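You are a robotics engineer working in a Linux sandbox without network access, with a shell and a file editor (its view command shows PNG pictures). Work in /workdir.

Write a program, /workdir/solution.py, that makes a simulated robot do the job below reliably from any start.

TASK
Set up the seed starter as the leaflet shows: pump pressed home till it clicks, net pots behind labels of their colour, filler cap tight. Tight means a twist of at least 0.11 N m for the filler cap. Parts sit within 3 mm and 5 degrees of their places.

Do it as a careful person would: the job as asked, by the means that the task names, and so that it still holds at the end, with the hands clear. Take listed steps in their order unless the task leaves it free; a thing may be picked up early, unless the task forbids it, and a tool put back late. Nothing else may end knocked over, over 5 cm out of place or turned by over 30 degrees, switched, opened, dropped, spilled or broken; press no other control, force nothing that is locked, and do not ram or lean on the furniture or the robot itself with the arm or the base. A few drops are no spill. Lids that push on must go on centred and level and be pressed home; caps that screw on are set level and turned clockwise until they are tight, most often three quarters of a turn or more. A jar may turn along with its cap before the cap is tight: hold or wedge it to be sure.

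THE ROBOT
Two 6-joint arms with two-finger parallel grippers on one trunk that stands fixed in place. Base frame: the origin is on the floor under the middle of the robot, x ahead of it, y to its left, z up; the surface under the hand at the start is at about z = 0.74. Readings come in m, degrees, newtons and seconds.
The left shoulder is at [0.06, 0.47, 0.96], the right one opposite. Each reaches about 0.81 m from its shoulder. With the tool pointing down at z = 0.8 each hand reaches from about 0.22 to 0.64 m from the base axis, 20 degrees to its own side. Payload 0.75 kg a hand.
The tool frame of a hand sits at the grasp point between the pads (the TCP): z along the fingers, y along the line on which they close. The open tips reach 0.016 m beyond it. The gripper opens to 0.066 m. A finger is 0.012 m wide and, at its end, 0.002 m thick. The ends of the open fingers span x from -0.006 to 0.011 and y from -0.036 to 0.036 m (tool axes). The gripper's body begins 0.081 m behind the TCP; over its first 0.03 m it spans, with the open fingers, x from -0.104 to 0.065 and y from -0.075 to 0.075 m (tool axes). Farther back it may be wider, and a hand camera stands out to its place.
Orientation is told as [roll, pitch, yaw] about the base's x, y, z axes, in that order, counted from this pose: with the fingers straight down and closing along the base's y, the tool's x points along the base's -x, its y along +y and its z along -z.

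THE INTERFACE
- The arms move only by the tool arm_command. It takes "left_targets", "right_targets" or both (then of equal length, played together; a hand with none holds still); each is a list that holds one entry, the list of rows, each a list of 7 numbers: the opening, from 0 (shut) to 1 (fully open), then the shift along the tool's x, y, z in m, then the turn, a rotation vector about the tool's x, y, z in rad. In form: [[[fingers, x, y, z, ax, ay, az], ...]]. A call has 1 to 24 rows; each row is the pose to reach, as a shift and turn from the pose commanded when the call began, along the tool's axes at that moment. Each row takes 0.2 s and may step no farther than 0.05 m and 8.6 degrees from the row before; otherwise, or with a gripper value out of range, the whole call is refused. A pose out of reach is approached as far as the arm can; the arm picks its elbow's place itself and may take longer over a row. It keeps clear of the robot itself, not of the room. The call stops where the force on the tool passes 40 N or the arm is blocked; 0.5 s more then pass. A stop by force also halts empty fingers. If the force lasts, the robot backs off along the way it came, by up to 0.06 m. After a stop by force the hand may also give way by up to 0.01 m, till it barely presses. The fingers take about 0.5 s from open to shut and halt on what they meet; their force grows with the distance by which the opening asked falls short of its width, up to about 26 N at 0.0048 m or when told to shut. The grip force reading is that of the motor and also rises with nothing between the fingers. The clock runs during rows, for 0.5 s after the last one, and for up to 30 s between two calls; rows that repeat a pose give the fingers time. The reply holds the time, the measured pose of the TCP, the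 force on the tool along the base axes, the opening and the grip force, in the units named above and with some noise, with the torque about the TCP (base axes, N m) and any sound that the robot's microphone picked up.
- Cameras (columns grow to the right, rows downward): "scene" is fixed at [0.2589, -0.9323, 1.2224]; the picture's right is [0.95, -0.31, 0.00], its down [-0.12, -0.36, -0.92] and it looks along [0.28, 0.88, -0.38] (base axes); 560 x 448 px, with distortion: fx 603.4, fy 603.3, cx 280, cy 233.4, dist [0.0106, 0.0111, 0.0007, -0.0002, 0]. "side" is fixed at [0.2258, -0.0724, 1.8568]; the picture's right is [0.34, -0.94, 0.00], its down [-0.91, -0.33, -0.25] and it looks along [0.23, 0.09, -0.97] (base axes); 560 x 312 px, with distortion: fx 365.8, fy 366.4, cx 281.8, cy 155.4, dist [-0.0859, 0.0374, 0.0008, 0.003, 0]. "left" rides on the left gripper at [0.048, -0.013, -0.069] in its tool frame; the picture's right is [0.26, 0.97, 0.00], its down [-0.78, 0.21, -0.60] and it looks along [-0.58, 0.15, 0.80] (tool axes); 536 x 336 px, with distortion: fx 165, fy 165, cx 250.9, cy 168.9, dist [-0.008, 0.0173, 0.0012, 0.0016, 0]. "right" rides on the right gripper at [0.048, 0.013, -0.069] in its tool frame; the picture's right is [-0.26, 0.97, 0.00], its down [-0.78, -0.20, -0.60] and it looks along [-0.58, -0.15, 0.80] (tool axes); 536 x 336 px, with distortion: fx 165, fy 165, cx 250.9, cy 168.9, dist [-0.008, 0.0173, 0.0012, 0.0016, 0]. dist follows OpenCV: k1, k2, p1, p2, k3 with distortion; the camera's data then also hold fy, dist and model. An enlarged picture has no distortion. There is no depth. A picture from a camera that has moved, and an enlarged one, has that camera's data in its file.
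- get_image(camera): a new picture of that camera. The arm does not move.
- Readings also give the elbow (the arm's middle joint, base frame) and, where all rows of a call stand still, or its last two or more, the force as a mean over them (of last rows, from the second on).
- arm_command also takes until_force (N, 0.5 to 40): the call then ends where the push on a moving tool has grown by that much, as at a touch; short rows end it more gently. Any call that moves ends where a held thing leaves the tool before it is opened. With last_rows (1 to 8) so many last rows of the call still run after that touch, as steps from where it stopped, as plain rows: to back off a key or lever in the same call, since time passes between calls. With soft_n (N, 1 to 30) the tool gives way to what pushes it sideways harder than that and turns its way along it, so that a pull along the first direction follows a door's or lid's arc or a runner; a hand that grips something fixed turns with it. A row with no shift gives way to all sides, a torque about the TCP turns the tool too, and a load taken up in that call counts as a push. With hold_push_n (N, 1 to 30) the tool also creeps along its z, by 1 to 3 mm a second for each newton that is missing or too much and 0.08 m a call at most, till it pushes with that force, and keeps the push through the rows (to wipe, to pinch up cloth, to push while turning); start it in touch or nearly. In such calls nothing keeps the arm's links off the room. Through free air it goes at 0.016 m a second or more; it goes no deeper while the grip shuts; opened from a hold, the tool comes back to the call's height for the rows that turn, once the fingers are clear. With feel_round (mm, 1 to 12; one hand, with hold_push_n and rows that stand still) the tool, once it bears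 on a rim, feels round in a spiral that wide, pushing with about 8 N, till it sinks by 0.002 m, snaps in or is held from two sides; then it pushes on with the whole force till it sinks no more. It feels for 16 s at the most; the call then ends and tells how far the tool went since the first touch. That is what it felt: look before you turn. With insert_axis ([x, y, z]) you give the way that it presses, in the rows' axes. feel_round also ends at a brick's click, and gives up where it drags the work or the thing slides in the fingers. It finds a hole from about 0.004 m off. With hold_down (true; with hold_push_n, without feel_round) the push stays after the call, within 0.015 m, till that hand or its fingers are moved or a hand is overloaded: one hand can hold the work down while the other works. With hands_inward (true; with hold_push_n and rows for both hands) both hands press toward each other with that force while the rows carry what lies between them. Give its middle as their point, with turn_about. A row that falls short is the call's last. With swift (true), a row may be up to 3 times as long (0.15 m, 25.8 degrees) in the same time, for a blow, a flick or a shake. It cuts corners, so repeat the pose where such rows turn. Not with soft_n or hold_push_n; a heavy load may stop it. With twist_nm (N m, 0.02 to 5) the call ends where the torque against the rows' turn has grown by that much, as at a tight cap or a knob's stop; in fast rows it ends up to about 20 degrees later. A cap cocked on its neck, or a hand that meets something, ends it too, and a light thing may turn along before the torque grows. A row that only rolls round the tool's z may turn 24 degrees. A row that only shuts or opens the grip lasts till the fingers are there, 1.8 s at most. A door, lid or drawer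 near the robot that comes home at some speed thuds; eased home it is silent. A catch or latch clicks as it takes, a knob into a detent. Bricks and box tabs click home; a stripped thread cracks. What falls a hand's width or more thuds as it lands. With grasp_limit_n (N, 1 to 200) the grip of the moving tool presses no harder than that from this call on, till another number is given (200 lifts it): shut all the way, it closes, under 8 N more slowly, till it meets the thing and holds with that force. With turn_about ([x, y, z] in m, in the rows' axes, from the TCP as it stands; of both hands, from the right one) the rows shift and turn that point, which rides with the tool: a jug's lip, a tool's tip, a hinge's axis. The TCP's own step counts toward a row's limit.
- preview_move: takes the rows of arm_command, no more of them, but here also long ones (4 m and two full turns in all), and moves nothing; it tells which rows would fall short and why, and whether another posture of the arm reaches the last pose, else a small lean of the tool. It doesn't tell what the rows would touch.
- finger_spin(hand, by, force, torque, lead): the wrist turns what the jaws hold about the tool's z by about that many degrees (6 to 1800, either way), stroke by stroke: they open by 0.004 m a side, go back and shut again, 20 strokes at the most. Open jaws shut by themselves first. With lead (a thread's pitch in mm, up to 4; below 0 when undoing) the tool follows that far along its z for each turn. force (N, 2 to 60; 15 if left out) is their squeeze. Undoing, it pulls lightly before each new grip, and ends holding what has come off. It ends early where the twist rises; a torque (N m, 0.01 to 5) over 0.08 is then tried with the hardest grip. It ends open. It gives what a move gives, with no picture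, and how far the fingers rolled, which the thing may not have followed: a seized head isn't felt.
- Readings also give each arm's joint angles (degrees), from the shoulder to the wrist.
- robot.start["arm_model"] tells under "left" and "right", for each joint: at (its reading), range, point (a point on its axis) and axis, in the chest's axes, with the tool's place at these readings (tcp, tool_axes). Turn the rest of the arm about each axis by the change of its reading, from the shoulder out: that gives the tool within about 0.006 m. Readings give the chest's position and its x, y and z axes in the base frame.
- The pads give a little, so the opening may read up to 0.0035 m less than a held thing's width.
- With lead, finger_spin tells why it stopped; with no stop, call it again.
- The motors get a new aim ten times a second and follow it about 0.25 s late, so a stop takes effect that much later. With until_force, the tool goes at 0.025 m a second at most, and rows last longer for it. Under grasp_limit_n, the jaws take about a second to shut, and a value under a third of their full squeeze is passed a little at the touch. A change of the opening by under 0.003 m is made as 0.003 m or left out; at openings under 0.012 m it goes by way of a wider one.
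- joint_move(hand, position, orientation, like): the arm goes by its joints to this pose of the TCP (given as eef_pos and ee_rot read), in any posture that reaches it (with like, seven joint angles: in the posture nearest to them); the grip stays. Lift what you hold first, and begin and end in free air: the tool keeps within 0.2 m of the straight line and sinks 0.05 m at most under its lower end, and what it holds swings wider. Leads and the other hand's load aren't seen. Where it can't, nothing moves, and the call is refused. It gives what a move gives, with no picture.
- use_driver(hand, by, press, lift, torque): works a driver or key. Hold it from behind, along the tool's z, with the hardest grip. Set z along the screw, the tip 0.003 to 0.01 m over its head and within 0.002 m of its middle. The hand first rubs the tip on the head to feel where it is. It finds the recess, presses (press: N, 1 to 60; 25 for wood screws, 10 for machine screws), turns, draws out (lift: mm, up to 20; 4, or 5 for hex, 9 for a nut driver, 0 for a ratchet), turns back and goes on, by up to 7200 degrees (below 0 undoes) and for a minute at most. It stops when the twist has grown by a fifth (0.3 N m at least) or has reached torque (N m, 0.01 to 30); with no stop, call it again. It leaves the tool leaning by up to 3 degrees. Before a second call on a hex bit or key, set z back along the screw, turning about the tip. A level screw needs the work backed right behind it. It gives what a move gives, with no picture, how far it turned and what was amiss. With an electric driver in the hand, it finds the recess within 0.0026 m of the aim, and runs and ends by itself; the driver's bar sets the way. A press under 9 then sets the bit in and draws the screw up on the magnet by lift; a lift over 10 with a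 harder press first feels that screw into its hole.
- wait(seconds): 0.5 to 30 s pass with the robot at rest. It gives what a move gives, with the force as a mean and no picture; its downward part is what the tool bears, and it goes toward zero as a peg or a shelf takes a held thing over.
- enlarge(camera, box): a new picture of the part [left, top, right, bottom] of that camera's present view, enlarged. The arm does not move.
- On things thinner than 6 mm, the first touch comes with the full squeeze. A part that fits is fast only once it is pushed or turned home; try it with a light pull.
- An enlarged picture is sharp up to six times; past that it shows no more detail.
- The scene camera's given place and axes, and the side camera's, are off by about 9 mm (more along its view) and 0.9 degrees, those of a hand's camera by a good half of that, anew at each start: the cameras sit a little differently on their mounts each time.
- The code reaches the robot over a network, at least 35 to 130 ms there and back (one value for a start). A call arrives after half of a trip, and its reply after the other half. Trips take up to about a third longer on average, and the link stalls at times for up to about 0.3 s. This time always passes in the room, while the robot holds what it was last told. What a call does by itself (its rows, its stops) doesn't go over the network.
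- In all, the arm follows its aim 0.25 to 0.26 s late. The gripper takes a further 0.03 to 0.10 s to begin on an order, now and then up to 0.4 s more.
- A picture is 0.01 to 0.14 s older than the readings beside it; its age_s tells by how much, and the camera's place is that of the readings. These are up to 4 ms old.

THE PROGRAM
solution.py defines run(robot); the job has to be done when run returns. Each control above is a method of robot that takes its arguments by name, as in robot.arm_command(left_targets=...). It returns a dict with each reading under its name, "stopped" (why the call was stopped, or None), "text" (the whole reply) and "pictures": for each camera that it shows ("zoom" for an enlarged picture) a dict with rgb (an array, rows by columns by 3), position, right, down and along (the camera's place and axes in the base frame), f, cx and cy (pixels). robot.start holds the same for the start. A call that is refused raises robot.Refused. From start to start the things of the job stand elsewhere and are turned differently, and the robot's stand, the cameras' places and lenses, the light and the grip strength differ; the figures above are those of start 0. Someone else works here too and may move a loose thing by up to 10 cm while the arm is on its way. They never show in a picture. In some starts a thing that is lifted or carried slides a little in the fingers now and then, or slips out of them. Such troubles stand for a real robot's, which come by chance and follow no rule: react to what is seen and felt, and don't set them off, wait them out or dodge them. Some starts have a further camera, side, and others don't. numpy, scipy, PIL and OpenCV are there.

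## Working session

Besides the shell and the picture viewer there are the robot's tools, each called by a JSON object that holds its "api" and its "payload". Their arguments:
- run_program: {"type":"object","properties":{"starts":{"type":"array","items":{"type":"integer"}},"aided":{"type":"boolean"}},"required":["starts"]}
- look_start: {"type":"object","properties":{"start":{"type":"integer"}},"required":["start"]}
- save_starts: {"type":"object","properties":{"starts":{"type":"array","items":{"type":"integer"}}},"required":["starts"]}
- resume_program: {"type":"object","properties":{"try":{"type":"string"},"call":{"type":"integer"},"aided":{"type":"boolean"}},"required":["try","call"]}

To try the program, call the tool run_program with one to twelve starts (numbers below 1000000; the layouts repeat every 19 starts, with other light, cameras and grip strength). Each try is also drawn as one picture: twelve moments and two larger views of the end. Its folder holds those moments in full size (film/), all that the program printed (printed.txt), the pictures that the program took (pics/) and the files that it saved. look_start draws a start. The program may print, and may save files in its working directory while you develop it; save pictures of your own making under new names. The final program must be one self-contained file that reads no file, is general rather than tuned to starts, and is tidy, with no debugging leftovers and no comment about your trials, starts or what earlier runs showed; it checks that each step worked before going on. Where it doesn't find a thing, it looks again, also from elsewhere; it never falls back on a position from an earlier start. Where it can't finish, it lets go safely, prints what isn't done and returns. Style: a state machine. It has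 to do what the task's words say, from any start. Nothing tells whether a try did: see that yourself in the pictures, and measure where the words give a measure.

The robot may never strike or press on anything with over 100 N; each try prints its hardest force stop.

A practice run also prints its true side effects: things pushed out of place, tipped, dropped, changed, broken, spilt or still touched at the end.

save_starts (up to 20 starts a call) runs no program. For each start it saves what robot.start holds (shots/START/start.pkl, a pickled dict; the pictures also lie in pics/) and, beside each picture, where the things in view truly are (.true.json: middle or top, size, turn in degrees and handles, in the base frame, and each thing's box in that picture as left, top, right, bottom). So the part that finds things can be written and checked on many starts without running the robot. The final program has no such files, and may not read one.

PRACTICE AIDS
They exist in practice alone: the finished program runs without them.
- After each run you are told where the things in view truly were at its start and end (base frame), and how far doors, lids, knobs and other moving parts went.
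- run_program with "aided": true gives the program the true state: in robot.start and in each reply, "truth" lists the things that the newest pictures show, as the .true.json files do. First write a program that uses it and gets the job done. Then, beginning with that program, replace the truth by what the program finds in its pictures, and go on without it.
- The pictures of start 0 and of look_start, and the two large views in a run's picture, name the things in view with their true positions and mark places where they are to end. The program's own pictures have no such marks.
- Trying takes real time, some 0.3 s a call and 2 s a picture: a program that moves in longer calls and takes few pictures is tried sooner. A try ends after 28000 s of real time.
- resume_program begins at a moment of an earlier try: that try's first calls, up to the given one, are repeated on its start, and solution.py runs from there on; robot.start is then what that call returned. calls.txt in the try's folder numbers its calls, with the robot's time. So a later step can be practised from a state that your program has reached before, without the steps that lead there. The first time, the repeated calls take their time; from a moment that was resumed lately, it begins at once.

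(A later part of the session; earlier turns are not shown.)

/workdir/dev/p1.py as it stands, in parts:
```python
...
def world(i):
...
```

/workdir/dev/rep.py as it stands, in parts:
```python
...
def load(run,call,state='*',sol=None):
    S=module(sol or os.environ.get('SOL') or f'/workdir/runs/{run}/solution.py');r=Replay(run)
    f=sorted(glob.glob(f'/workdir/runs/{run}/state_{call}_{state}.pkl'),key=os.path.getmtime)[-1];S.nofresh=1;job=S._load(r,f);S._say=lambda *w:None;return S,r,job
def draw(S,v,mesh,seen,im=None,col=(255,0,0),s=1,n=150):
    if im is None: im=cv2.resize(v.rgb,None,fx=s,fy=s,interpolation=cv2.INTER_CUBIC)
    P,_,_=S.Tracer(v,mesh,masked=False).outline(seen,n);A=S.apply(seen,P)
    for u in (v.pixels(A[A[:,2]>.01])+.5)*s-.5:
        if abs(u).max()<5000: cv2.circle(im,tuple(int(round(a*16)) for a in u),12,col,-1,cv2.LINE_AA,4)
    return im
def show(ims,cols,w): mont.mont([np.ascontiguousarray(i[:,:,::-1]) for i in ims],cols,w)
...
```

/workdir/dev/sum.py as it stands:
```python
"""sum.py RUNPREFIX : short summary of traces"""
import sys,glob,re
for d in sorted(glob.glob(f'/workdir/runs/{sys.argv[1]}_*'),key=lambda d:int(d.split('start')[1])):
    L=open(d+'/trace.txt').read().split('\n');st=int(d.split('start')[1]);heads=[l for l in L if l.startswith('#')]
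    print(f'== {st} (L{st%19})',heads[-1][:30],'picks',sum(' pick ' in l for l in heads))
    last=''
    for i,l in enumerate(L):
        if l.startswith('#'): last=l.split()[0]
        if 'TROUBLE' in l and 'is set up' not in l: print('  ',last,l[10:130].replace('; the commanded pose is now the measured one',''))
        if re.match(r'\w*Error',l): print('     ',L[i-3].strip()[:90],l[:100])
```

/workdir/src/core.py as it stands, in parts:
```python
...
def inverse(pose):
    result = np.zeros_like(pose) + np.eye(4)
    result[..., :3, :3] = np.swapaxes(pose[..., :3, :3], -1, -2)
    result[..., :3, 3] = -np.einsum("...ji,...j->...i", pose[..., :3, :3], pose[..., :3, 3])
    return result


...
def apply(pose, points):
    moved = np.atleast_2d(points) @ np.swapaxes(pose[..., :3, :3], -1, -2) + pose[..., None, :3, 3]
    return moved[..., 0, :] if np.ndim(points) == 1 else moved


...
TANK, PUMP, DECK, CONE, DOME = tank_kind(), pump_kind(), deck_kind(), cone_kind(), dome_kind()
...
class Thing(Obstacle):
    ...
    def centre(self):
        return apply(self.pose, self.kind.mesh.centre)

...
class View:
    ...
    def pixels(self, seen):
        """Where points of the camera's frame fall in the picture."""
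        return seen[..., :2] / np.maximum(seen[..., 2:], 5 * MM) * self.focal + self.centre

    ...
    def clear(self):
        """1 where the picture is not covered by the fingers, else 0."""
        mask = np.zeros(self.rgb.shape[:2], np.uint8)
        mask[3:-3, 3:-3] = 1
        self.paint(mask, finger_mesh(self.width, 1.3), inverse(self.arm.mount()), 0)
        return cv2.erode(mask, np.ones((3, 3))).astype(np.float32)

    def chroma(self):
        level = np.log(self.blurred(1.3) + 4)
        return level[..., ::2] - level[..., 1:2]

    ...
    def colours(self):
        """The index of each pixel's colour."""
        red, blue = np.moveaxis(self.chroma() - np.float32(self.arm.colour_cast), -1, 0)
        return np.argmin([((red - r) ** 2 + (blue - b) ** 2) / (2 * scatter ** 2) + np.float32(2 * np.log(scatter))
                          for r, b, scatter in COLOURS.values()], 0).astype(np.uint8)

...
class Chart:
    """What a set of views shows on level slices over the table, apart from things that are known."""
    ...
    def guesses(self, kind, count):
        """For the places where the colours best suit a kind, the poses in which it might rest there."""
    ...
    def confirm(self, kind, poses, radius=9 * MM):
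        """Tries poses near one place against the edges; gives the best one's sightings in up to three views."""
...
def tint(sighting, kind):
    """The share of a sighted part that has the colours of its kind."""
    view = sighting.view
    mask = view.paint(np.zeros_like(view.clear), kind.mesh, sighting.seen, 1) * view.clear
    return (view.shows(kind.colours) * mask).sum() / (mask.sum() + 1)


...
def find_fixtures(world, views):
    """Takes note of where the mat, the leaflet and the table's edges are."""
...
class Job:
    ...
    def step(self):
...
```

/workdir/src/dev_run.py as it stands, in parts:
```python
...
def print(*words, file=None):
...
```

{"api": "run_program", "payload": {"starts": [41,43,44,48,50,51,54,55], "aided": true}}

```text
start 41: the program ran to its end; ended at 1534 s after 870 calls; force stops 0; side effects: none; picture: runs/022_start41/film.png
truly, at the start (base frame, m): seed starter tank middle [0.609, -0.052, 0.791], turned -84.0 degrees; grow deck middle [0.35, 0.007, 0.754], turned -151.0 degrees; green net pot middle [0.51, 0.215, 0.77], turned -90.0 degrees; peat cone middle [0.647, 0.139, 0.772], turned -17.0 degrees; sprouting dome middle [0.294, -0.137, 0.759], turned 100.0 degrees; purple net pot middle [0.51, 0.29, 0.77], turned -90.0 degrees; peat cone middle [0.44, 0.378, 0.752], turned 0.0 degrees; sprouting dome middle [0.438, -0.176, 0.767], turned -137.0 degrees; orange net pot middle [0.51, 0.14, 0.77], turned -90.0 degrees; peat cone middle [0.65, 0.217, 0.772], turned -35.0 degrees; sprouting dome middle [0.412, -0.393, 0.767], turned -96.0 degrees; lamp post middle [0.525, -0.22, 0.819], turned -90.0 degrees; lamp hood middle [0.631, -0.406, 0.759], turned -100.0 degrees; water pump middle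 [0.418, 0.141, 0.763], turned -5.0 degrees; filler cap middle [0.435, 0.225, 0.756], turned -90.0 degrees; green potting mat middle [0.545, -0.04, 0.751], turned -90.0 degrees
truly, at the end (base frame, m): seed starter tank middle [0.304, -0.017, 0.783], turned -90.0 degrees; grow deck middle [0.507, 0.411, 0.76], turned -170.0 degrees; green net pot middle [0.509, 0.215, 0.77], turned -90.0 degrees; peat cone middle [0.646, 0.139, 0.772], turned -17.0 degrees; sprouting dome middle [0.22, -0.186, 0.759], turned 100.0 degrees; purple net pot middle [0.509, 0.29, 0.77], turned -90.0 degrees; peat cone middle [0.444, 0.378, 0.752], turned 0.0 degrees; sprouting dome middle [0.448, -0.285, 0.767], turned -180.0 degrees; orange net pot middle [0.509, 0.14, 0.77], turned -90.0 degrees; peat cone middle [0.649, 0.217, 0.772], turned -35.0 degrees; sprouting dome middle [0.412, -0.393, 0.767], turned -96.0 degrees; lamp post middle [0.525, -0.22, 0.819], turned -90.0 degrees; lamp hood middle [0.631, -0.406, 0.759], turned -100.0 degrees; water pump middle [0.281, -0.049, 0.771], turned 34.0 degrees; filler cap middle [0.434, 0.225, 0.756], turned -90.0 degrees

start 43: the program ran to its end; ended at 1066 s after 768 calls; force stops 0; side effects: none; picture: runs/022_start43/film.png
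truly, at the start (base frame, m): seed starter tank middle [0.577, -0.04, 0.791], turned -90.0 degrees; grow deck middle [0.344, -0.03, 0.754], turned -177.0 degrees; green net pot middle [0.51, 0.215, 0.77], turned -90.0 degrees; peat cone middle [0.631, 0.18, 0.772], turned 85.0 degrees; sprouting dome middle [0.413, -0.17, 0.767], turned -41.0 degrees; purple net pot middle [0.51, 0.29, 0.77], turned -90.0 degrees; peat cone middle [0.661, 0.277, 0.772], turned 174.0 degrees; sprouting dome middle [0.311, -0.334, 0.759], turned 89.0 degrees; orange net pot middle [0.51, 0.14, 0.77], turned -90.0 degrees; peat cone middle [0.551, 0.388, 0.752], turned 173.0 degrees; sprouting dome middle [0.428, -0.33, 0.767], turned 37.0 degrees; lamp post middle [0.525, -0.22, 0.819], turned -90.0 degrees; lamp hood middle [0.597, -0.35, 0.759], turned -177.0 degrees; water pump middle [0.435, 0.135, 0.771], turned -90.0 degrees; filler cap middle [0.435, 0.225, 0.756], turned -90.0 degrees; green potting mat middle [0.545, -0.04, 0.751], turned -90.0 degrees
truly, at the end (base frame, m): seed starter tank middle [0.308, -0.002, 0.783], turned -89.0 degrees; grow deck middle [0.286, -0.003, 0.804], turned -90.0 degrees; green net pot middle [0.285, 0.062, 0.803], turned 59.0 degrees; peat cone middle [0.285, 0.062, 0.808], turned -27.0 degrees; sprouting dome middle [0.285, 0.061, 0.832], turned -170.0 degrees; purple net pot middle [0.286, -0.002, 0.803], turned 107.0 degrees; peat cone middle [0.286, -0.002, 0.808], turned 71.0 degrees; sprouting dome middle [0.287, -0.002, 0.832], turned -2.0 degrees; orange net pot middle [0.287, -0.066, 0.803], turned -119.0 degrees; peat cone middle [0.288, -0.067, 0.808], turned -70.0 degrees; sprouting dome middle [0.287, -0.067, 0.832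], turned 129.0 degrees; lamp post middle [0.349, -0.002, 0.873], turned -89.0 degrees; lamp hood middle [0.306, -0.002, 0.929], turned -89.0 degrees; water pump middle [0.286, -0.035, 0.771], turned 76.0 degrees; filler cap middle [0.345, 0.086, 0.81], turned 94.0 degrees

start 44: the program ran to its end; ended at 1670 s after 915 calls; force stops 0; side effects: none; picture: runs/022_start44/film.png
truly, at the start (base frame, m): seed starter tank middle [0.577, 0.06, 0.791], turned -90.0 degrees; grow deck middle [0.44, 0.06, 0.756], turned -90.0 degrees; green net pot middle [0.51, 0.315, 0.77], turned -90.0 degrees; peat cone middle [0.688, 0.247, 0.772], turned -161.0 degrees; sprouting dome middle [0.332, 0.008, 0.759], turned 4.0 degrees; purple net pot middle [0.51, 0.39, 0.77], turned -90.0 degrees; peat cone middle [0.619, 0.301, 0.772], turned 80.0 degrees; sprouting dome middle [0.44, -0.2, 0.767], turned -90.0 degrees; orange net pot middle [0.51, 0.24, 0.77], turned -90.0 degrees; peat cone middle [0.65, 0.428, 0.772], turned 87.0 degrees; sprouting dome middle [0.24, -0.045, 0.759], turned 87.0 degrees; lamp post middle [0.525, -0.12, 0.819], turned -90.0 degrees; lamp hood middle [0.418, -0.357, 0.757], turned -144.0 degrees; water pump middle [0.443, 0.262, 0.763], turned 131.0 degrees; filler cap middle [0.435, 0.325, 0.756], turned -90.0 degrees; green potting mat middle [0.545, 0.06, 0.751], turned -90.0 degrees
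truly, at the end (base frame, m): seed starter tank middle [0.31, 0.006, 0.783], turned -91.0 degrees; grow deck middle [0.337, 0.344, 0.748], turned 91.0 degrees; green net pot middle [0.51, 0.315, 0.77], turned -90.0 degrees; peat cone middle [0.688, 0.247, 0.772], turned -161.0 degrees; sprouting dome middle [0.542, -0.216, 0.767], turned -21.0 degrees; purple net pot middle [0.51, 0.39, 0.77], turned -90.0 degrees; peat cone middle [0.619, 0.301, 0.772], turned 80.0 degrees; sprouting dome middle [0.44, -0.2, 0.767], turned -90.0 degrees; orange net pot middle [0.51, 0.24, 0.77], turned -90.0 degrees; peat cone middle [0.65, 0.428, 0.772], turned 88.0 degrees; sprouting dome middle [0.306, -0.215, 0.759], turned 142.0 degrees; lamp post middle [0.525, -0.12, 0.819], turned -90.0 degrees; lamp hood middle [0.418, -0.357, 0.757], turned -144.0 degrees; water pump middle [0.422, 0.081, 0.771], turned 84.0 degrees; filler cap middle [0.435, 0.325, 0.756], turned -90.0 degrees

start 48: the program ran to its end; ended at 1289 s after 867 calls; force stops 0; side effects: none; picture: runs/022_start48/film.png
truly, at the start (base frame, m): seed starter tank middle [0.577, 0.01, 0.791], turned -90.0 degrees; grow deck middle [0.381, 0.041, 0.755], turned 111.0 degrees; green net pot middle [0.51, 0.265, 0.77], turned -90.0 degrees; peat cone middle [0.601, 0.227, 0.772], turned -178.0 degrees; sprouting dome middle [0.355, -0.142, 0.759], turned 168.0 degrees; purple net pot middle [0.51, 0.34, 0.77], turned -90.0 degrees; peat cone middle [0.581, 0.374, 0.772], turned -14.0 degrees; sprouting dome middle [0.452, -0.111, 0.767], turned -170.0 degrees; orange net pot middle [0.521, 0.199, 0.77], turned 145.0 degrees; peat cone middle [0.728, 0.281, 0.752], turned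 79.0 degrees; sprouting dome middle [0.277, -0.274, 0.759], turned 122.0 degrees; lamp post middle [0.525, -0.17, 0.819], turned -90.0 degrees; lamp hood middle [0.582, -0.335, 0.759], turned 177.0 degrees; water pump middle [0.455, 0.187, 0.763], turned 68.0 degrees; filler cap middle [0.435, 0.275, 0.756], turned -90.0 degrees; green potting mat middle [0.545, 0.01, 0.751], turned -90.0 degrees
truly, at the end (base frame, m): seed starter tank middle [0.313, 0.004, 0.783], turned -89.0 degrees; grow deck middle [0.291, 0.003, 0.804], turned 92.0 degrees; green net pot middle [0.289, 0.066, 0.803], turned -32.0 degrees; peat cone middle [0.289, 0.067, 0.808], turned 57.0 degrees; sprouting dome middle [0.291, 0.002, 0.832], turned -75.0 degrees; purple net pot middle [0.291, 0.003, 0.803], turned 144.0 degrees; peat cone middle [0.291, 0.002, 0.808], turned 174.0 degrees; sprouting dome middle [0.293, -0.06, 0.832], turned -23.0 degrees; orange net pot middle [0.293, -0.06, 0.803], turned 145.0 degrees; peat cone middle [0.293, -0.061, 0.808], turned 112.0 degrees; sprouting dome middle [0.289, 0.067, 0.832], turned 17.0 degrees; lamp post middle [0.355, 0.005, 0.873], turned -89.0 degrees; lamp hood middle [0.311, 0.004, 0.929], turned -88.0 degrees; water pump middle [0.292, -0.028, 0.771], turned 104.0 degrees; filler cap middle [0.349, 0.093, 0.81], turned 92.0 degrees

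start 50: the program ran to its end; ended at 1219 s after 867 calls; force stops 0; side effects: none; picture: runs/022_start50/film.png
truly, at the start (base frame, m): seed starter tank middle [0.577, -0.04, 0.791], turned -90.0 degrees; grow deck middle [0.336, 0.046, 0.753], turned 167.0 degrees; green net pot middle [0.51, 0.215, 0.77], turned -90.0 degrees; peat cone middle [0.568, 0.159, 0.772], turned -14.0 degrees; sprouting dome middle [0.31, -0.202, 0.759], turned -53.0 degrees; purple net pot middle [0.51, 0.29, 0.77], turned -90.0 degrees; peat cone middle [0.623, 0.223, 0.772], turned 54.0 degrees; sprouting dome middle [0.354, -0.301, 0.759], turned 39.0 degrees; orange net pot middle [0.51, 0.14, 0.77], turned -90.0 degrees; peat cone middle [0.63, 0.315, 0.772], turned 140.0 degrees; sprouting dome middle [0.463, -0.232, 0.767], turned -120.0 degrees; lamp post middle [0.525, -0.22, 0.819], turned -90.0 degrees; lamp hood middle [0.685, -0.338, 0.759], turned -6.0 degrees; water pump middle [0.418, 0.141, 0.763], turned 6.0 degrees; filler cap middle [0.435, 0.225, 0.756], turned -90.0 degrees; green potting mat middle [0.545, -0.04, 0.751], turned -90.0 degrees
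truly, at the end (base frame, m): seed starter tank middle [0.312, -0.015, 0.783], turned -92.0 degrees; grow deck middle [0.291, -0.014, 0.804], turned 89.0 degrees; green net pot middle [0.292, 0.05, 0.803], turned -160.0 degrees; peat cone middle [0.293, 0.049, 0.808], turned -118.0 degrees; sprouting dome middle [0.293, 0.05, 0.832], turned -71.0 degrees; purple net pot middle [0.291, -0.014, 0.803], turned -121.0 degrees; peat cone middle [0.292, -0.013, 0.808], turned -40.0 degrees; sprouting dome middle [0.289, -0.078, 0.832], turned -40.0 degrees; orange net pot middle [0.289, -0.078, 0.803], turned -133.0 degrees; peat cone middle [0.288, -0.077, 0.808], turned 137.0 degrees; sprouting dome middle [0.291, -0.014, 0.832], turned 44.0 degrees; lamp post middle [0.354, -0.016, 0.873], turned -92.0 degrees; lamp hood middle [0.31, -0.016, 0.929], turned -92.0 degrees; water pump middle [0.289, -0.047, 0.771], turned -15.0 degrees; filler cap middle [0.353, 0.072, 0.81], turned 114.0 degrees

start 51: the program ran to its end; ended at 1302 s after 899 calls; force stops 0; side effects: none; picture: runs/022_start51/film.png
truly, at the start (base frame, m): seed starter tank middle [0.629, -0.063, 0.791], turned -93.0 degrees; grow deck middle [0.413, -0.022, 0.756], turned 171.0 degrees; green net pot middle [0.51, 0.215, 0.77], turned -90.0 degrees; peat cone middle [0.512, 0.057, 0.772], turned -126.0 degrees; sprouting dome middle [0.341, -0.248, 0.759], turned -97.0 degrees; purple net pot middle [0.51, 0.29, 0.77], turned -90.0 degrees; peat cone middle [0.677, 0.285, 0.772], turned -119.0 degrees; sprouting dome middle [0.468, -0.289, 0.767], turned 157.0 degrees; orange net pot middle [0.51, 0.14, 0.77], turned -90.0 degrees; peat cone middle [0.604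, 0.318, 0.772], turned 68.0 degrees; sprouting dome middle [0.261, -0.306, 0.759], turned -126.0 degrees; lamp post middle [0.525, -0.22, 0.819], turned -90.0 degrees; lamp hood middle [0.621, -0.336, 0.759], turned -88.0 degrees; water pump middle [0.422, 0.137, 0.763], turned 79.0 degrees; filler cap middle [0.435, 0.225, 0.756], turned -90.0 degrees; green potting mat middle [0.545, -0.04, 0.751], turned -90.0 degrees
truly, at the end (base frame, m): seed starter tank middle [0.301, 0.0, 0.783], turned -90.0 degrees; grow deck middle [0.279, -0.001, 0.804], turned -91.0 degrees; green net pot middle [0.279, 0.064, 0.803], turned 19.0 degrees; peat cone middle [0.28, 0.063, 0.808], turned -156.0 degrees; sprouting dome middle [0.279, 0.063, 0.832], turned 158.0 degrees; purple net pot middle [0.279, -0.001, 0.803], turned -104.0 degrees; peat cone middle [0.279, -0.064, 0.808], turned 160.0 degrees; sprouting dome middle [0.278, -0.065, 0.832], turned 140.0 degrees; orange net pot middle [0.278, -0.065, 0.803], turned -120.0 degrees; peat cone middle [0.278, -0.001, 0.808], turned -31.0 degrees; sprouting dome middle [0.278, -0.001, 0.832], turned 130.0 degrees; lamp post middle [0.343, -0.001, 0.873], turned -90.0 degrees; lamp hood middle [0.299, 0.0, 0.929], turned -90.0 degrees; water pump middle [0.279, -0.032, 0.771], turned 104.0 degrees; filler cap middle [0.339, 0.087, 0.81], turned 88.0 degrees

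start 54: the program ran to its end; ended at 1399 s after 931 calls; force stops 0; side effects: none; picture: runs/022_start54/film.png
truly, at the start (base frame, m): seed starter tank middle [0.602, 0.067, 0.791], turned 85.0 degrees; grow deck middle [0.394, 0.036, 0.756], turned 7.0 degrees; green net pot middle [0.51, 0.315, 0.77], turned -90.0 degrees; peat cone middle [0.672, 0.271, 0.772], turned -152.0 degrees; sprouting dome middle [0.461, -0.095, 0.767], turned 73.0 degrees; purple net pot middle [0.51, 0.39, 0.77], turned -90.0 degrees; peat cone middle [0.57, 0.49, 0.752], turned 11.0 degrees; sprouting dome middle [0.376, -0.269, 0.763], turned -128.0 degrees; orange net pot middle [0.51, 0.24, 0.77], turned -90.0 degrees; peat cone middle [0.451, 0.464, 0.764], turned -43.0 degrees; sprouting dome middle [0.301, -0.074, 0.759], turned 18.0 degrees; lamp post middle [0.525, -0.12, 0.819], turned -90.0 degrees; lamp hood middle [0.647, -0.302, 0.759], turned 144.0 degrees; water pump middle [0.435, 0.235, 0.771], turned -90.0 degrees; filler cap middle [0.435, 0.325, 0.756], turned -90.0 degrees; green potting mat middle [0.545, 0.06, 0.751], turned -90.0 degrees
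truly, at the end (base frame, m): seed starter tank middle [0.319, 0.003, 0.783], turned 91.0 degrees; grow deck middle [0.341, 0.003, 0.804], turned 91.0 degrees; green net pot middle [0.342, -0.061, 0.803], turned 160.0 degrees; peat cone middle [0.343, -0.062, 0.808], turned 138.0 degrees; sprouting dome middle [0.342, -0.061, 0.832], turned -165.0 degrees; purple net pot middle [0.342, 0.003, 0.803], turned 152.0 degrees; peat cone middle [0.339, 0.067, 0.808], turned 170.0 degrees; sprouting dome middle [0.342, 0.003, 0.832], turned 158.0 degrees; orange net pot middle [0.34, 0.066, 0.803], turned 99.0 degrees; peat cone middle [0.342, 0.004, 0.808], turned 177.0 degrees; sprouting dome middle [0.34, 0.066, 0.832], turned -103.0 degrees; lamp post middle [0.278, 0.003, 0.873], turned -89.0 degrees; lamp hood middle [0.321, 0.003, 0.929], turned 91.0 degrees; water pump middle [0.341, 0.036, 0.771], turned -90.0 degrees; filler cap middle [0.283, -0.085, 0.81], turned 154.0 degrees

start 55: the program ran to its end; ended at 1243 s after 834 calls; force stops 0; side effects: none; picture: runs/022_start55/film.png
truly, at the start (base frame, m): seed starter tank middle [0.622, -0.047, 0.791], turned 79.0 degrees; grow deck middle [0.379, -0.077, 0.755], turned -4.0 degrees; green net pot middle [0.51, 0.215, 0.77], turned -90.0 degrees; peat cone middle [0.642, 0.121, 0.772], turned -9.0 degrees; sprouting dome middle [0.437, -0.307, 0.767], turned -172.0 degrees; purple net pot middle [0.51, 0.29, 0.77], turned -90.0 degrees; peat cone middle [0.532, 0.387, 0.752], turned -3.0 degrees; sprouting dome middle [0.291, -0.22, 0.759], turned -41.0 degrees; orange net pot middle [0.51, 0.14, 0.77], turned -90.0 degrees; peat cone middle [0.613, 0.256, 0.772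], turned -89.0 degrees; sprouting dome middle [0.311, -0.382, 0.759], turned -17.0 degrees; lamp post middle [0.525, -0.22, 0.819], turned -90.0 degrees; lamp hood middle [0.646, -0.412, 0.759], turned -151.0 degrees; water pump middle [0.425, 0.139, 0.763], turned -57.0 degrees; filler cap middle [0.435, 0.225, 0.756], turned -90.0 degrees; green potting mat middle [0.545, -0.04, 0.751], turned -90.0 degrees
truly, at the end (base frame, m): seed starter tank middle [0.304, 0.004, 0.783], turned 89.0 degrees; grow deck middle [0.326, 0.003, 0.804], turned 90.0 degrees; green net pot middle [0.325, -0.06, 0.803], turned -73.0 degrees; peat cone middle [0.324, -0.059, 0.808], turned -4.0 degrees; sprouting dome middle [0.325, 0.004, 0.832], turned -70.0 degrees; purple net pot middle [0.325, 0.004, 0.803], turned -133.0 degrees; peat cone middle [0.327, 0.067, 0.808], turned 104.0 degrees; sprouting dome middle [0.325, -0.059, 0.832], turned 34.0 degrees; orange net pot middle [0.326, 0.068, 0.803], turned -122.0 degrees; peat cone middle [0.325, 0.005, 0.808], turned -169.0 degrees; sprouting dome middle [0.326, 0.068, 0.832], turned -120.0 degrees; lamp post middle [0.262, 0.005, 0.873], turned -91.0 degrees; lamp hood middle [0.306, 0.004, 0.929], turned 89.0 degrees; water pump middle [0.326, 0.036, 0.771], turned -98.0 degrees; filler cap middle [0.265, -0.084, 0.81], turned -158.0 degrees
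```

```bash
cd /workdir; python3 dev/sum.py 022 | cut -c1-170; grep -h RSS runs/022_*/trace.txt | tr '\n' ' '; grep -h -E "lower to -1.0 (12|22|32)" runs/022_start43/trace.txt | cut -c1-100
```

```text
== 41 (L3) #867 t1527 clear_hands   picks 7
   #188 pick: the dome is not where it was
   #475 search: the deck was not found
   #648 search: the deck was not found
   #823 search: the deck was not found
   #867 Not fitted: deck, green net pot, purple net pot, orange net pot, peat cone, peat cone, peat cone, dome, dome, dome, fill
== 43 (L5) #766 t1059 clear_hands lamp ho picks 16
== 44 (L6) #912 t1661 clear_hands   picks 7
   #237 carry: the left arm was stopped on its way: stopped in row 21 (left hand): the held thing left the tool; the commanded p
   #317 pick: the pump is not where it was
   #454 search: the pump was not found
   #573 pick: the pump is not where it was
   #730 pick: the pump is not where it was
   #868 search: the pump was not found
   #912 Not fitted: pump, deck, green net pot, purple net pot, orange net pot, peat cone, peat cone, peat cone, dome, dome, dome
== 48 (L10) #865 t1281 clear_hands lamp ho picks 20
   #486 check: the peat cone does not sit well
== 50 (L12) #865 t1210 clear_hands lamp ho picks 17
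== 51 (L13) #897 t1294 clear_hands lamp ho picks 18
   #328 check: the purple net pot does not sit well
   #340 plan: no way to move the purple net pot
== 54 (L16) #929 t1391 clear_hands lamp ho picks 19
   #248 pick: the deck is not where it was
== 55 (L17) #832 t1234 clear_hands lamp ho picks 20
RSS 360 cpu 198 RSS 277 cpu 64 RSS 364 cpu 259 RSS 282 cpu 84 RSS 319 cpu 72 RSS 330 cpu 90 RSS 327 cpu 86 RSS 281 cpu 78      lower to -1.0 12 -> [1.3 0.1 2.9] [-0.1, 4.2, 11.8]  
     lower to -1.0 22.0 -> [ 0.7 -0.7 -0.4] [-0.5, -0.9, 15.4]  
     lower to -1.0 32.0 -> [ 0.6 -0.8 -0.5] [-1.4, 1.6, 23.1]  
     lower to -1.0 12.0 -> [-0.1  0.8  0. ] [-0.6, -0.4, 9.1]  
     lower to -1.0 22.0 -> [ 0.   0.7 -0. ] [1.4, 0.6, 16.4]  
     lower to -1.0 32.0 -> [-1.   0.9 -0.3] [2.6, 3.2, 24.3]  
     lower to -1.0 12.0 -> [ 0.2 -0.4  0.1] [-1.6, -2.4, 2.9]  
     lower to -1.0 22.0 -> [ 0.  -0.2 -0.1] [-1.0, -1.2, 13.8]  
     lower to -1.0 32.0 -> [ 0.  -0.2 -0.1] [1.8, 2.3, 23.0]  
```

```bash
cd /workdir; grep -h -E "lower to -1.0 (12|22|32)" runs/022_*/trace.txt | awk '{print $NF}' | grep -v "\]" | sort | uniq -c; grep -E "^#|TROUBLE" runs/022_start41/trace.txt | sed -n 1,32p | cut -c1-70 | paste - - ; echo; grep -A200 "^#237" runs/022_start44/trace.txt | cut -c1-120 | head -50
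```

```text
#0 t0 wake  	#8 t11 survey_table  
#61 t80 find_tank  	#99 t158 find_parts  
#152 t243 read_labels  	#162 t268 clear_way  
#162 t268 plan deck 	#162 t268 pick deck left lean 3 w57 cost 1.0
#174 t292 plan deck 	#174 t292 carry deck left lean 0 w57 cost 0.8
#178 t301 put_down deck 	#188 t313 clear_way deck 
#188 t313 plan dome 	#188 t313 pick dome right lean 9 w48 cost 0.5
  TROUBLE pick: the dome is not where it was	#193 t325 recover dome 
#193 t325 survey_table dome 	#247 t401 find_tank dome 
#272 t455 find_parts dome 	#325 t540 read_labels dome 
#325 t540 clear_way dome 	#325 t540 plan dome 
#325 t540 pick dome right lean 0 w48 cost 0.5	#335 t560 plan dome 
#335 t560 carry dome right lean 0 w48 cost 0.3	#338 t565 put_down dome 
#345 t574 clear_way dome 	#345 t574 pull_tank  
#381 t647 read_labels  	#381 t647 next_part  
#381 t647 plan pump 	#381 t647 pick pump left lean 0 w13 cost 23.6

#237 t415 plan pump 
#237 t415 carry pump left lean 61 w13 cost 13.2
  TROUBLE carry: the left arm was stopped on its way: stopped in row 21 (left hand): the held thing left the tool; the c
#238 t422 recover pump 
#240 t424 survey_table pump 
#292 t486 find_tank pump 
#317 t540 find_parts pump 
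#317 t540 read_labels pump 
#317 t540 next_part pump 
#317 t540 plan pump 
#317 t540 pick pump left lean 0 w13 cost 1.0
     sight #322 pump m0.44 s1.00 t0.88 [-0.3  0.2 -0.2] [ 0.1 -0.   4. ]
  TROUBLE pick: the pump is not where it was
#322 t569 recover pump 
#322 t569 survey_table pump 
#375 t638 find_tank pump 
#400 t692 find_parts pump 
#454 t778 read_labels pump 
#454 t778 next_part pump 
#454 t778 search  
  TROUBLE search: the pump was not found
#499 t902 recover  
#499 t902 survey_table  
#548 t956 find_tank  
#573 t1009 find_parts  
#573 t1009 read_labels  
#573 t1009 next_part  
#573 t1009 plan pump 
#573 t1009 pick pump left lean 0 w13 cost 1.0
     sight #578 pump m0.44 s1.00 t0.89 [0.3 0.4 0.2] [-0.   0.4 -1.3]
  TROUBLE pick: the pump is not where it was
#578 t1036 recover pump 
#578 t1036 survey_table pump 
#629 t1097 find_tank pump 
#654 t1150 find_parts pump 
#708 t1237 read_labels pump 
#708 t1237 next_part pump 
#708 t1237 search  
#730 t1312 next_part pump 
#730 t1312 plan pump 
#730 t1312 pick pump left lean 10 w13 cost 1.1
     sight #736 pump m0.49 s1.00 t0.82 [0.7 0.2 0.3] [-0.2  0.6  1.9]
  TROUBLE pick: the pump is not where it was
#736 t1329 recover pump 
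#736 t1329 survey_table pump 
#789 t1398 find_tank pump 
#814 t1452 find_parts pump 
#868 t1536 read_labels pump 
#868 t1536 next_part pump 
#868 t1536 search  
```

View /workdir/runs/022_start41/film.png

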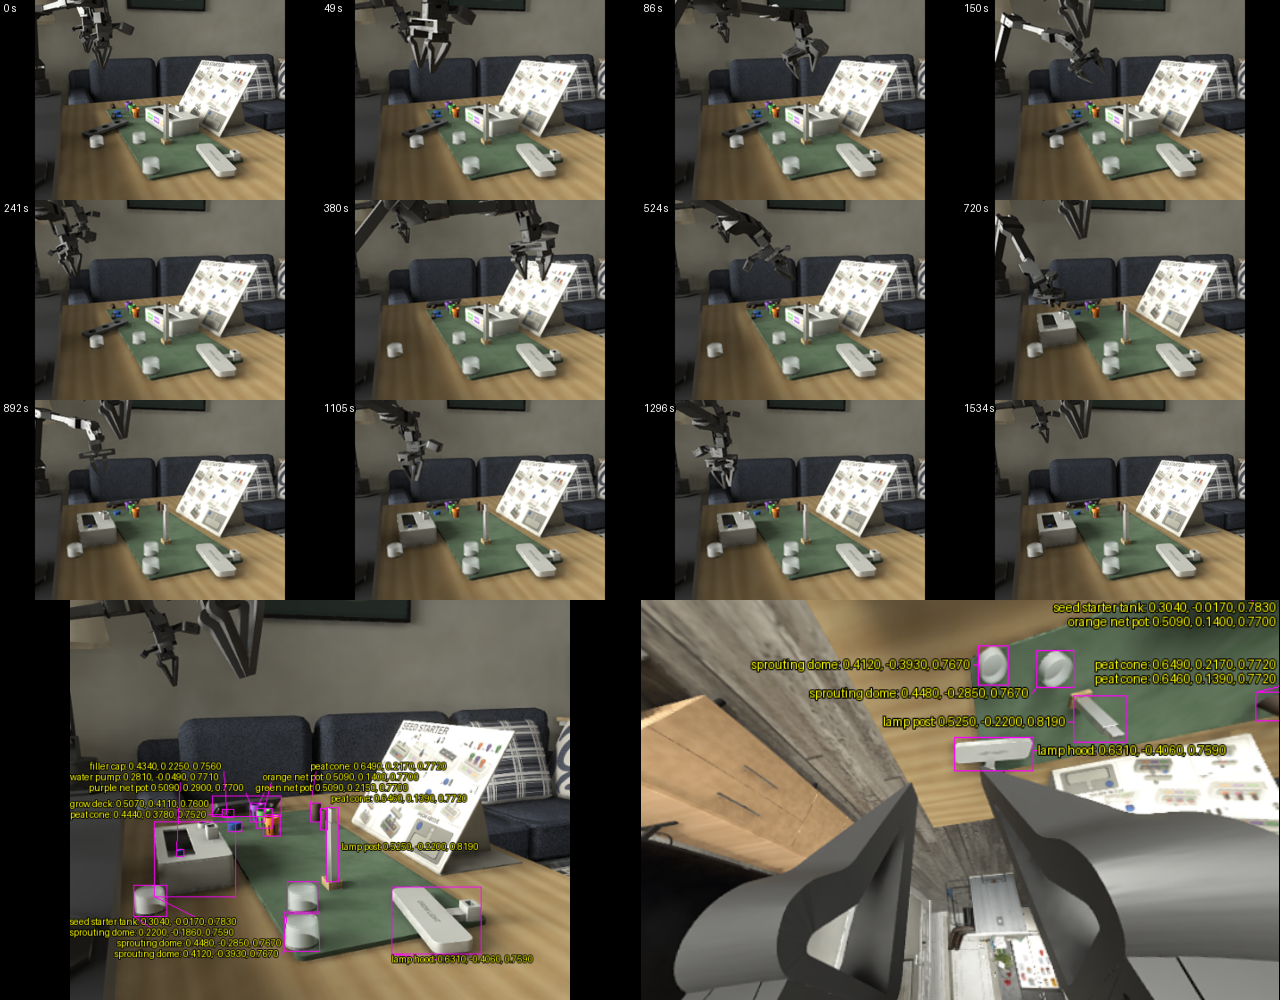

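```bash
cd /workdir/dev; export OMP_NUM_THREADS=1 OPENBLAS_NUM_THREADS=1; cat > v6.py <<'E'
import rep,numpy as np,cv2
S,r,job=rep.load('022_start41',152,'read_labels')
print([(t.kind.name,t.centre.round(2)) for t in job.world.things if t.kind is S.CONE])
ims=[]
S,r,job=rep.load('022_start41',99,'find_parts')
def crop(v,p,h=70):
    u=v.pixels(S.apply(S.inverse(v.pose),np.array(p)))
    if not(20<u[0]<v.rgb.shape[1]-20 and 20<u[1]<v.rgb.shape[0]-20): return None
    return cv2.resize(cv2.getRectSubPix(v.rgb,(2*h,2*h),tuple(u)),(330,330),interpolation=cv2.INTER_CUBIC)
ims+=[c for c in (crop(v,[.44,.378,.752]) for v in job.views) if c is not None][:3]
S,r,job=rep.load('022_start41',272,'find_parts')
ims+=[c for c in (crop(v,[.507,.411,.76],150) for v in job.views) if c is not None][:3]
for c,st in ((322,317),(736,730)):
    S,r,job=rep.load('022_start44',st,'pick');job.step()
    n,k,g=r.sights[0];u=g.view.pixels(S.apply(g.seen,k.mesh.centre))
    for im in (rep.draw(S,g.view,k.mesh,g.seen,s=2,n=70),cv2.resize(g.view.rgb,None,fx=2,fy=2))[:2 if c==322 else 1]:
        ims.append(cv2.getRectSubPix(im,(330,330),tuple(2*u)))
rep.show(ims,3,330)
E
python3 v6.py
```

```text
[('peat cone', array([0.65, 0.22, 0.77])), ('peat cone', array([0.65, 0.14, 0.77]))]
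```

View /workdir/tmp/x.png

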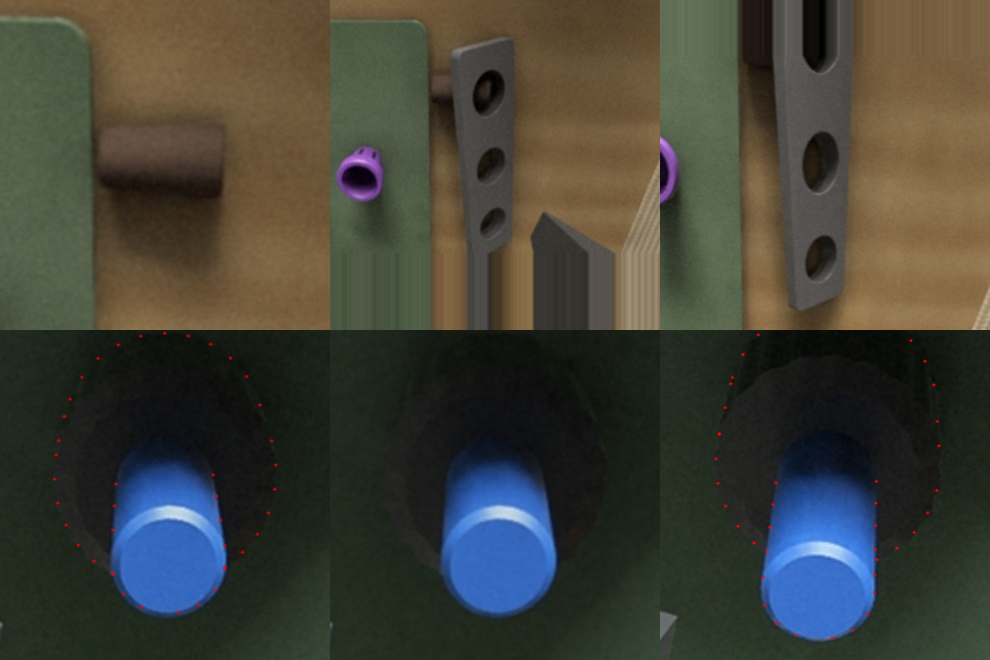

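```bash
cd /workdir/dev; export OMP_NUM_THREADS=1 OPENBLAS_NUM_THREADS=1; cat > v7.py <<'E'
import rep,numpy as np,cv2
S,r,job=rep.load('022_start41',99,'find_parts')
w=job.world;S.find_fixtures(w,job.views);ch=S.Chart(w,job.views);P=np.array([.44,.378,.752])
print(job.arms[0].colour_cast,job.arms[1].colour_cast)
for poses in ch.guesses(S.CONE,9):
    c=S.apply(poses[0],S.CONE.mesh.centre);s=ch.confirm(S.CONE,poses)
    print(c.round(3),len(poses),[(round(x.match,2),round(x.share,2),round(S.tint(x,S.CONE),2)) for x in s])
ims=[]
for v in job.views:
    u=v.pixels(S.apply(S.inverse(v.pose),P))
    if 20<u[0]<v.rgb.shape[1]-20 and 20<u[1]<v.rgb.shape[0]-20:
        ch_=v.chroma()-v.arm.colour_cast;x,y=u.astype(int);print('chroma',ch_[y-3:y+4,x-3:x+4].mean((0,1)),v.rgb[y,x],v.clear[y,x],np.bincount(v.colours[y-6:y+7,x-6:x+7].ravel()))
print(list(S.COLOURS))
E
python3 v7.py
```

```text
[ 0.04 -0.07] [ 0.01 -0.07]
[0.43 0.39 0.76] 22 [(np.float64(0.47), np.float32(1.0), np.float32(0.69)), (np.float64(0.53), np.float32(0.55), np.float32(0.62))]
[0.65 0.14 0.77] 22 [(np.float64(0.65), np.float32(1.0), np.float32(0.83)), (np.float64(0.63), np.float32(1.0), np.float32(0.8)), (np.float64(0.67), np.float32(0.42), np.float32(0.71))]
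[0.65 0.21 0.77] 22 [(np.float64(0.65), np.float32(1.0), np.float32(0.85)), (np.float64(0.8), np.float32(1.0), np.float32(0.68)), (np.float64(0.47), np.float32(0.62), np.float32(0.78))]
[0.43 0.36 0.76] 22 [(np.float64(0.5), np.float32(1.0), np.float32(0.69)), (np.float64(0.3), np.float32(0.46), np.float32(0.71)), (np.float64(0.54), np.float32(0.55), np.float32(0.61))]
[0.66 0.14 0.77] 22 [(np.float64(0.4), np.float32(1.0), np.float32(0.76)), (np.float64(0.38), np.float32(1.0), np.float32(0.75))]
[0.43 0.39 0.76] 22 [(np.float64(0.47), np.float32(1.0), np.float32(0.69)), (np.float64(0.53), np.float32(0.55), np.float32(0.62))]
[0.66 0.22 0.77] 22 [(np.float64(0.65), np.float32(1.0), np.float32(0.84)), (np.float64(0.8), np.float32(1.0), np.float32(0.68)), (np.float64(0.45), np.float32(0.62), np.float32(0.78))]
[0.44 0.37 0.76] 22 [(np.float64(0.47), np.float32(1.0), np.float32(0.68)), (np.float64(0.46), np.float32(0.5), np.float32(0.7))]
[0.64 0.14 0.77] 22 [(np.float64(0.65), np.float32(1.0), np.float32(0.83)), (np.float64(0.63), np.float32(1.0), np.float32(0.8)), (np.float64(0.67), np.float32(0.42), np.float32(0.71))]
chroma [ 0.19 -0.12] [73 56 44] 1.0 [  0   0   0 169]
['mat', 'wood', 'pale', 'brown', 'blue', 'green', 'purple', 'orange']
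```

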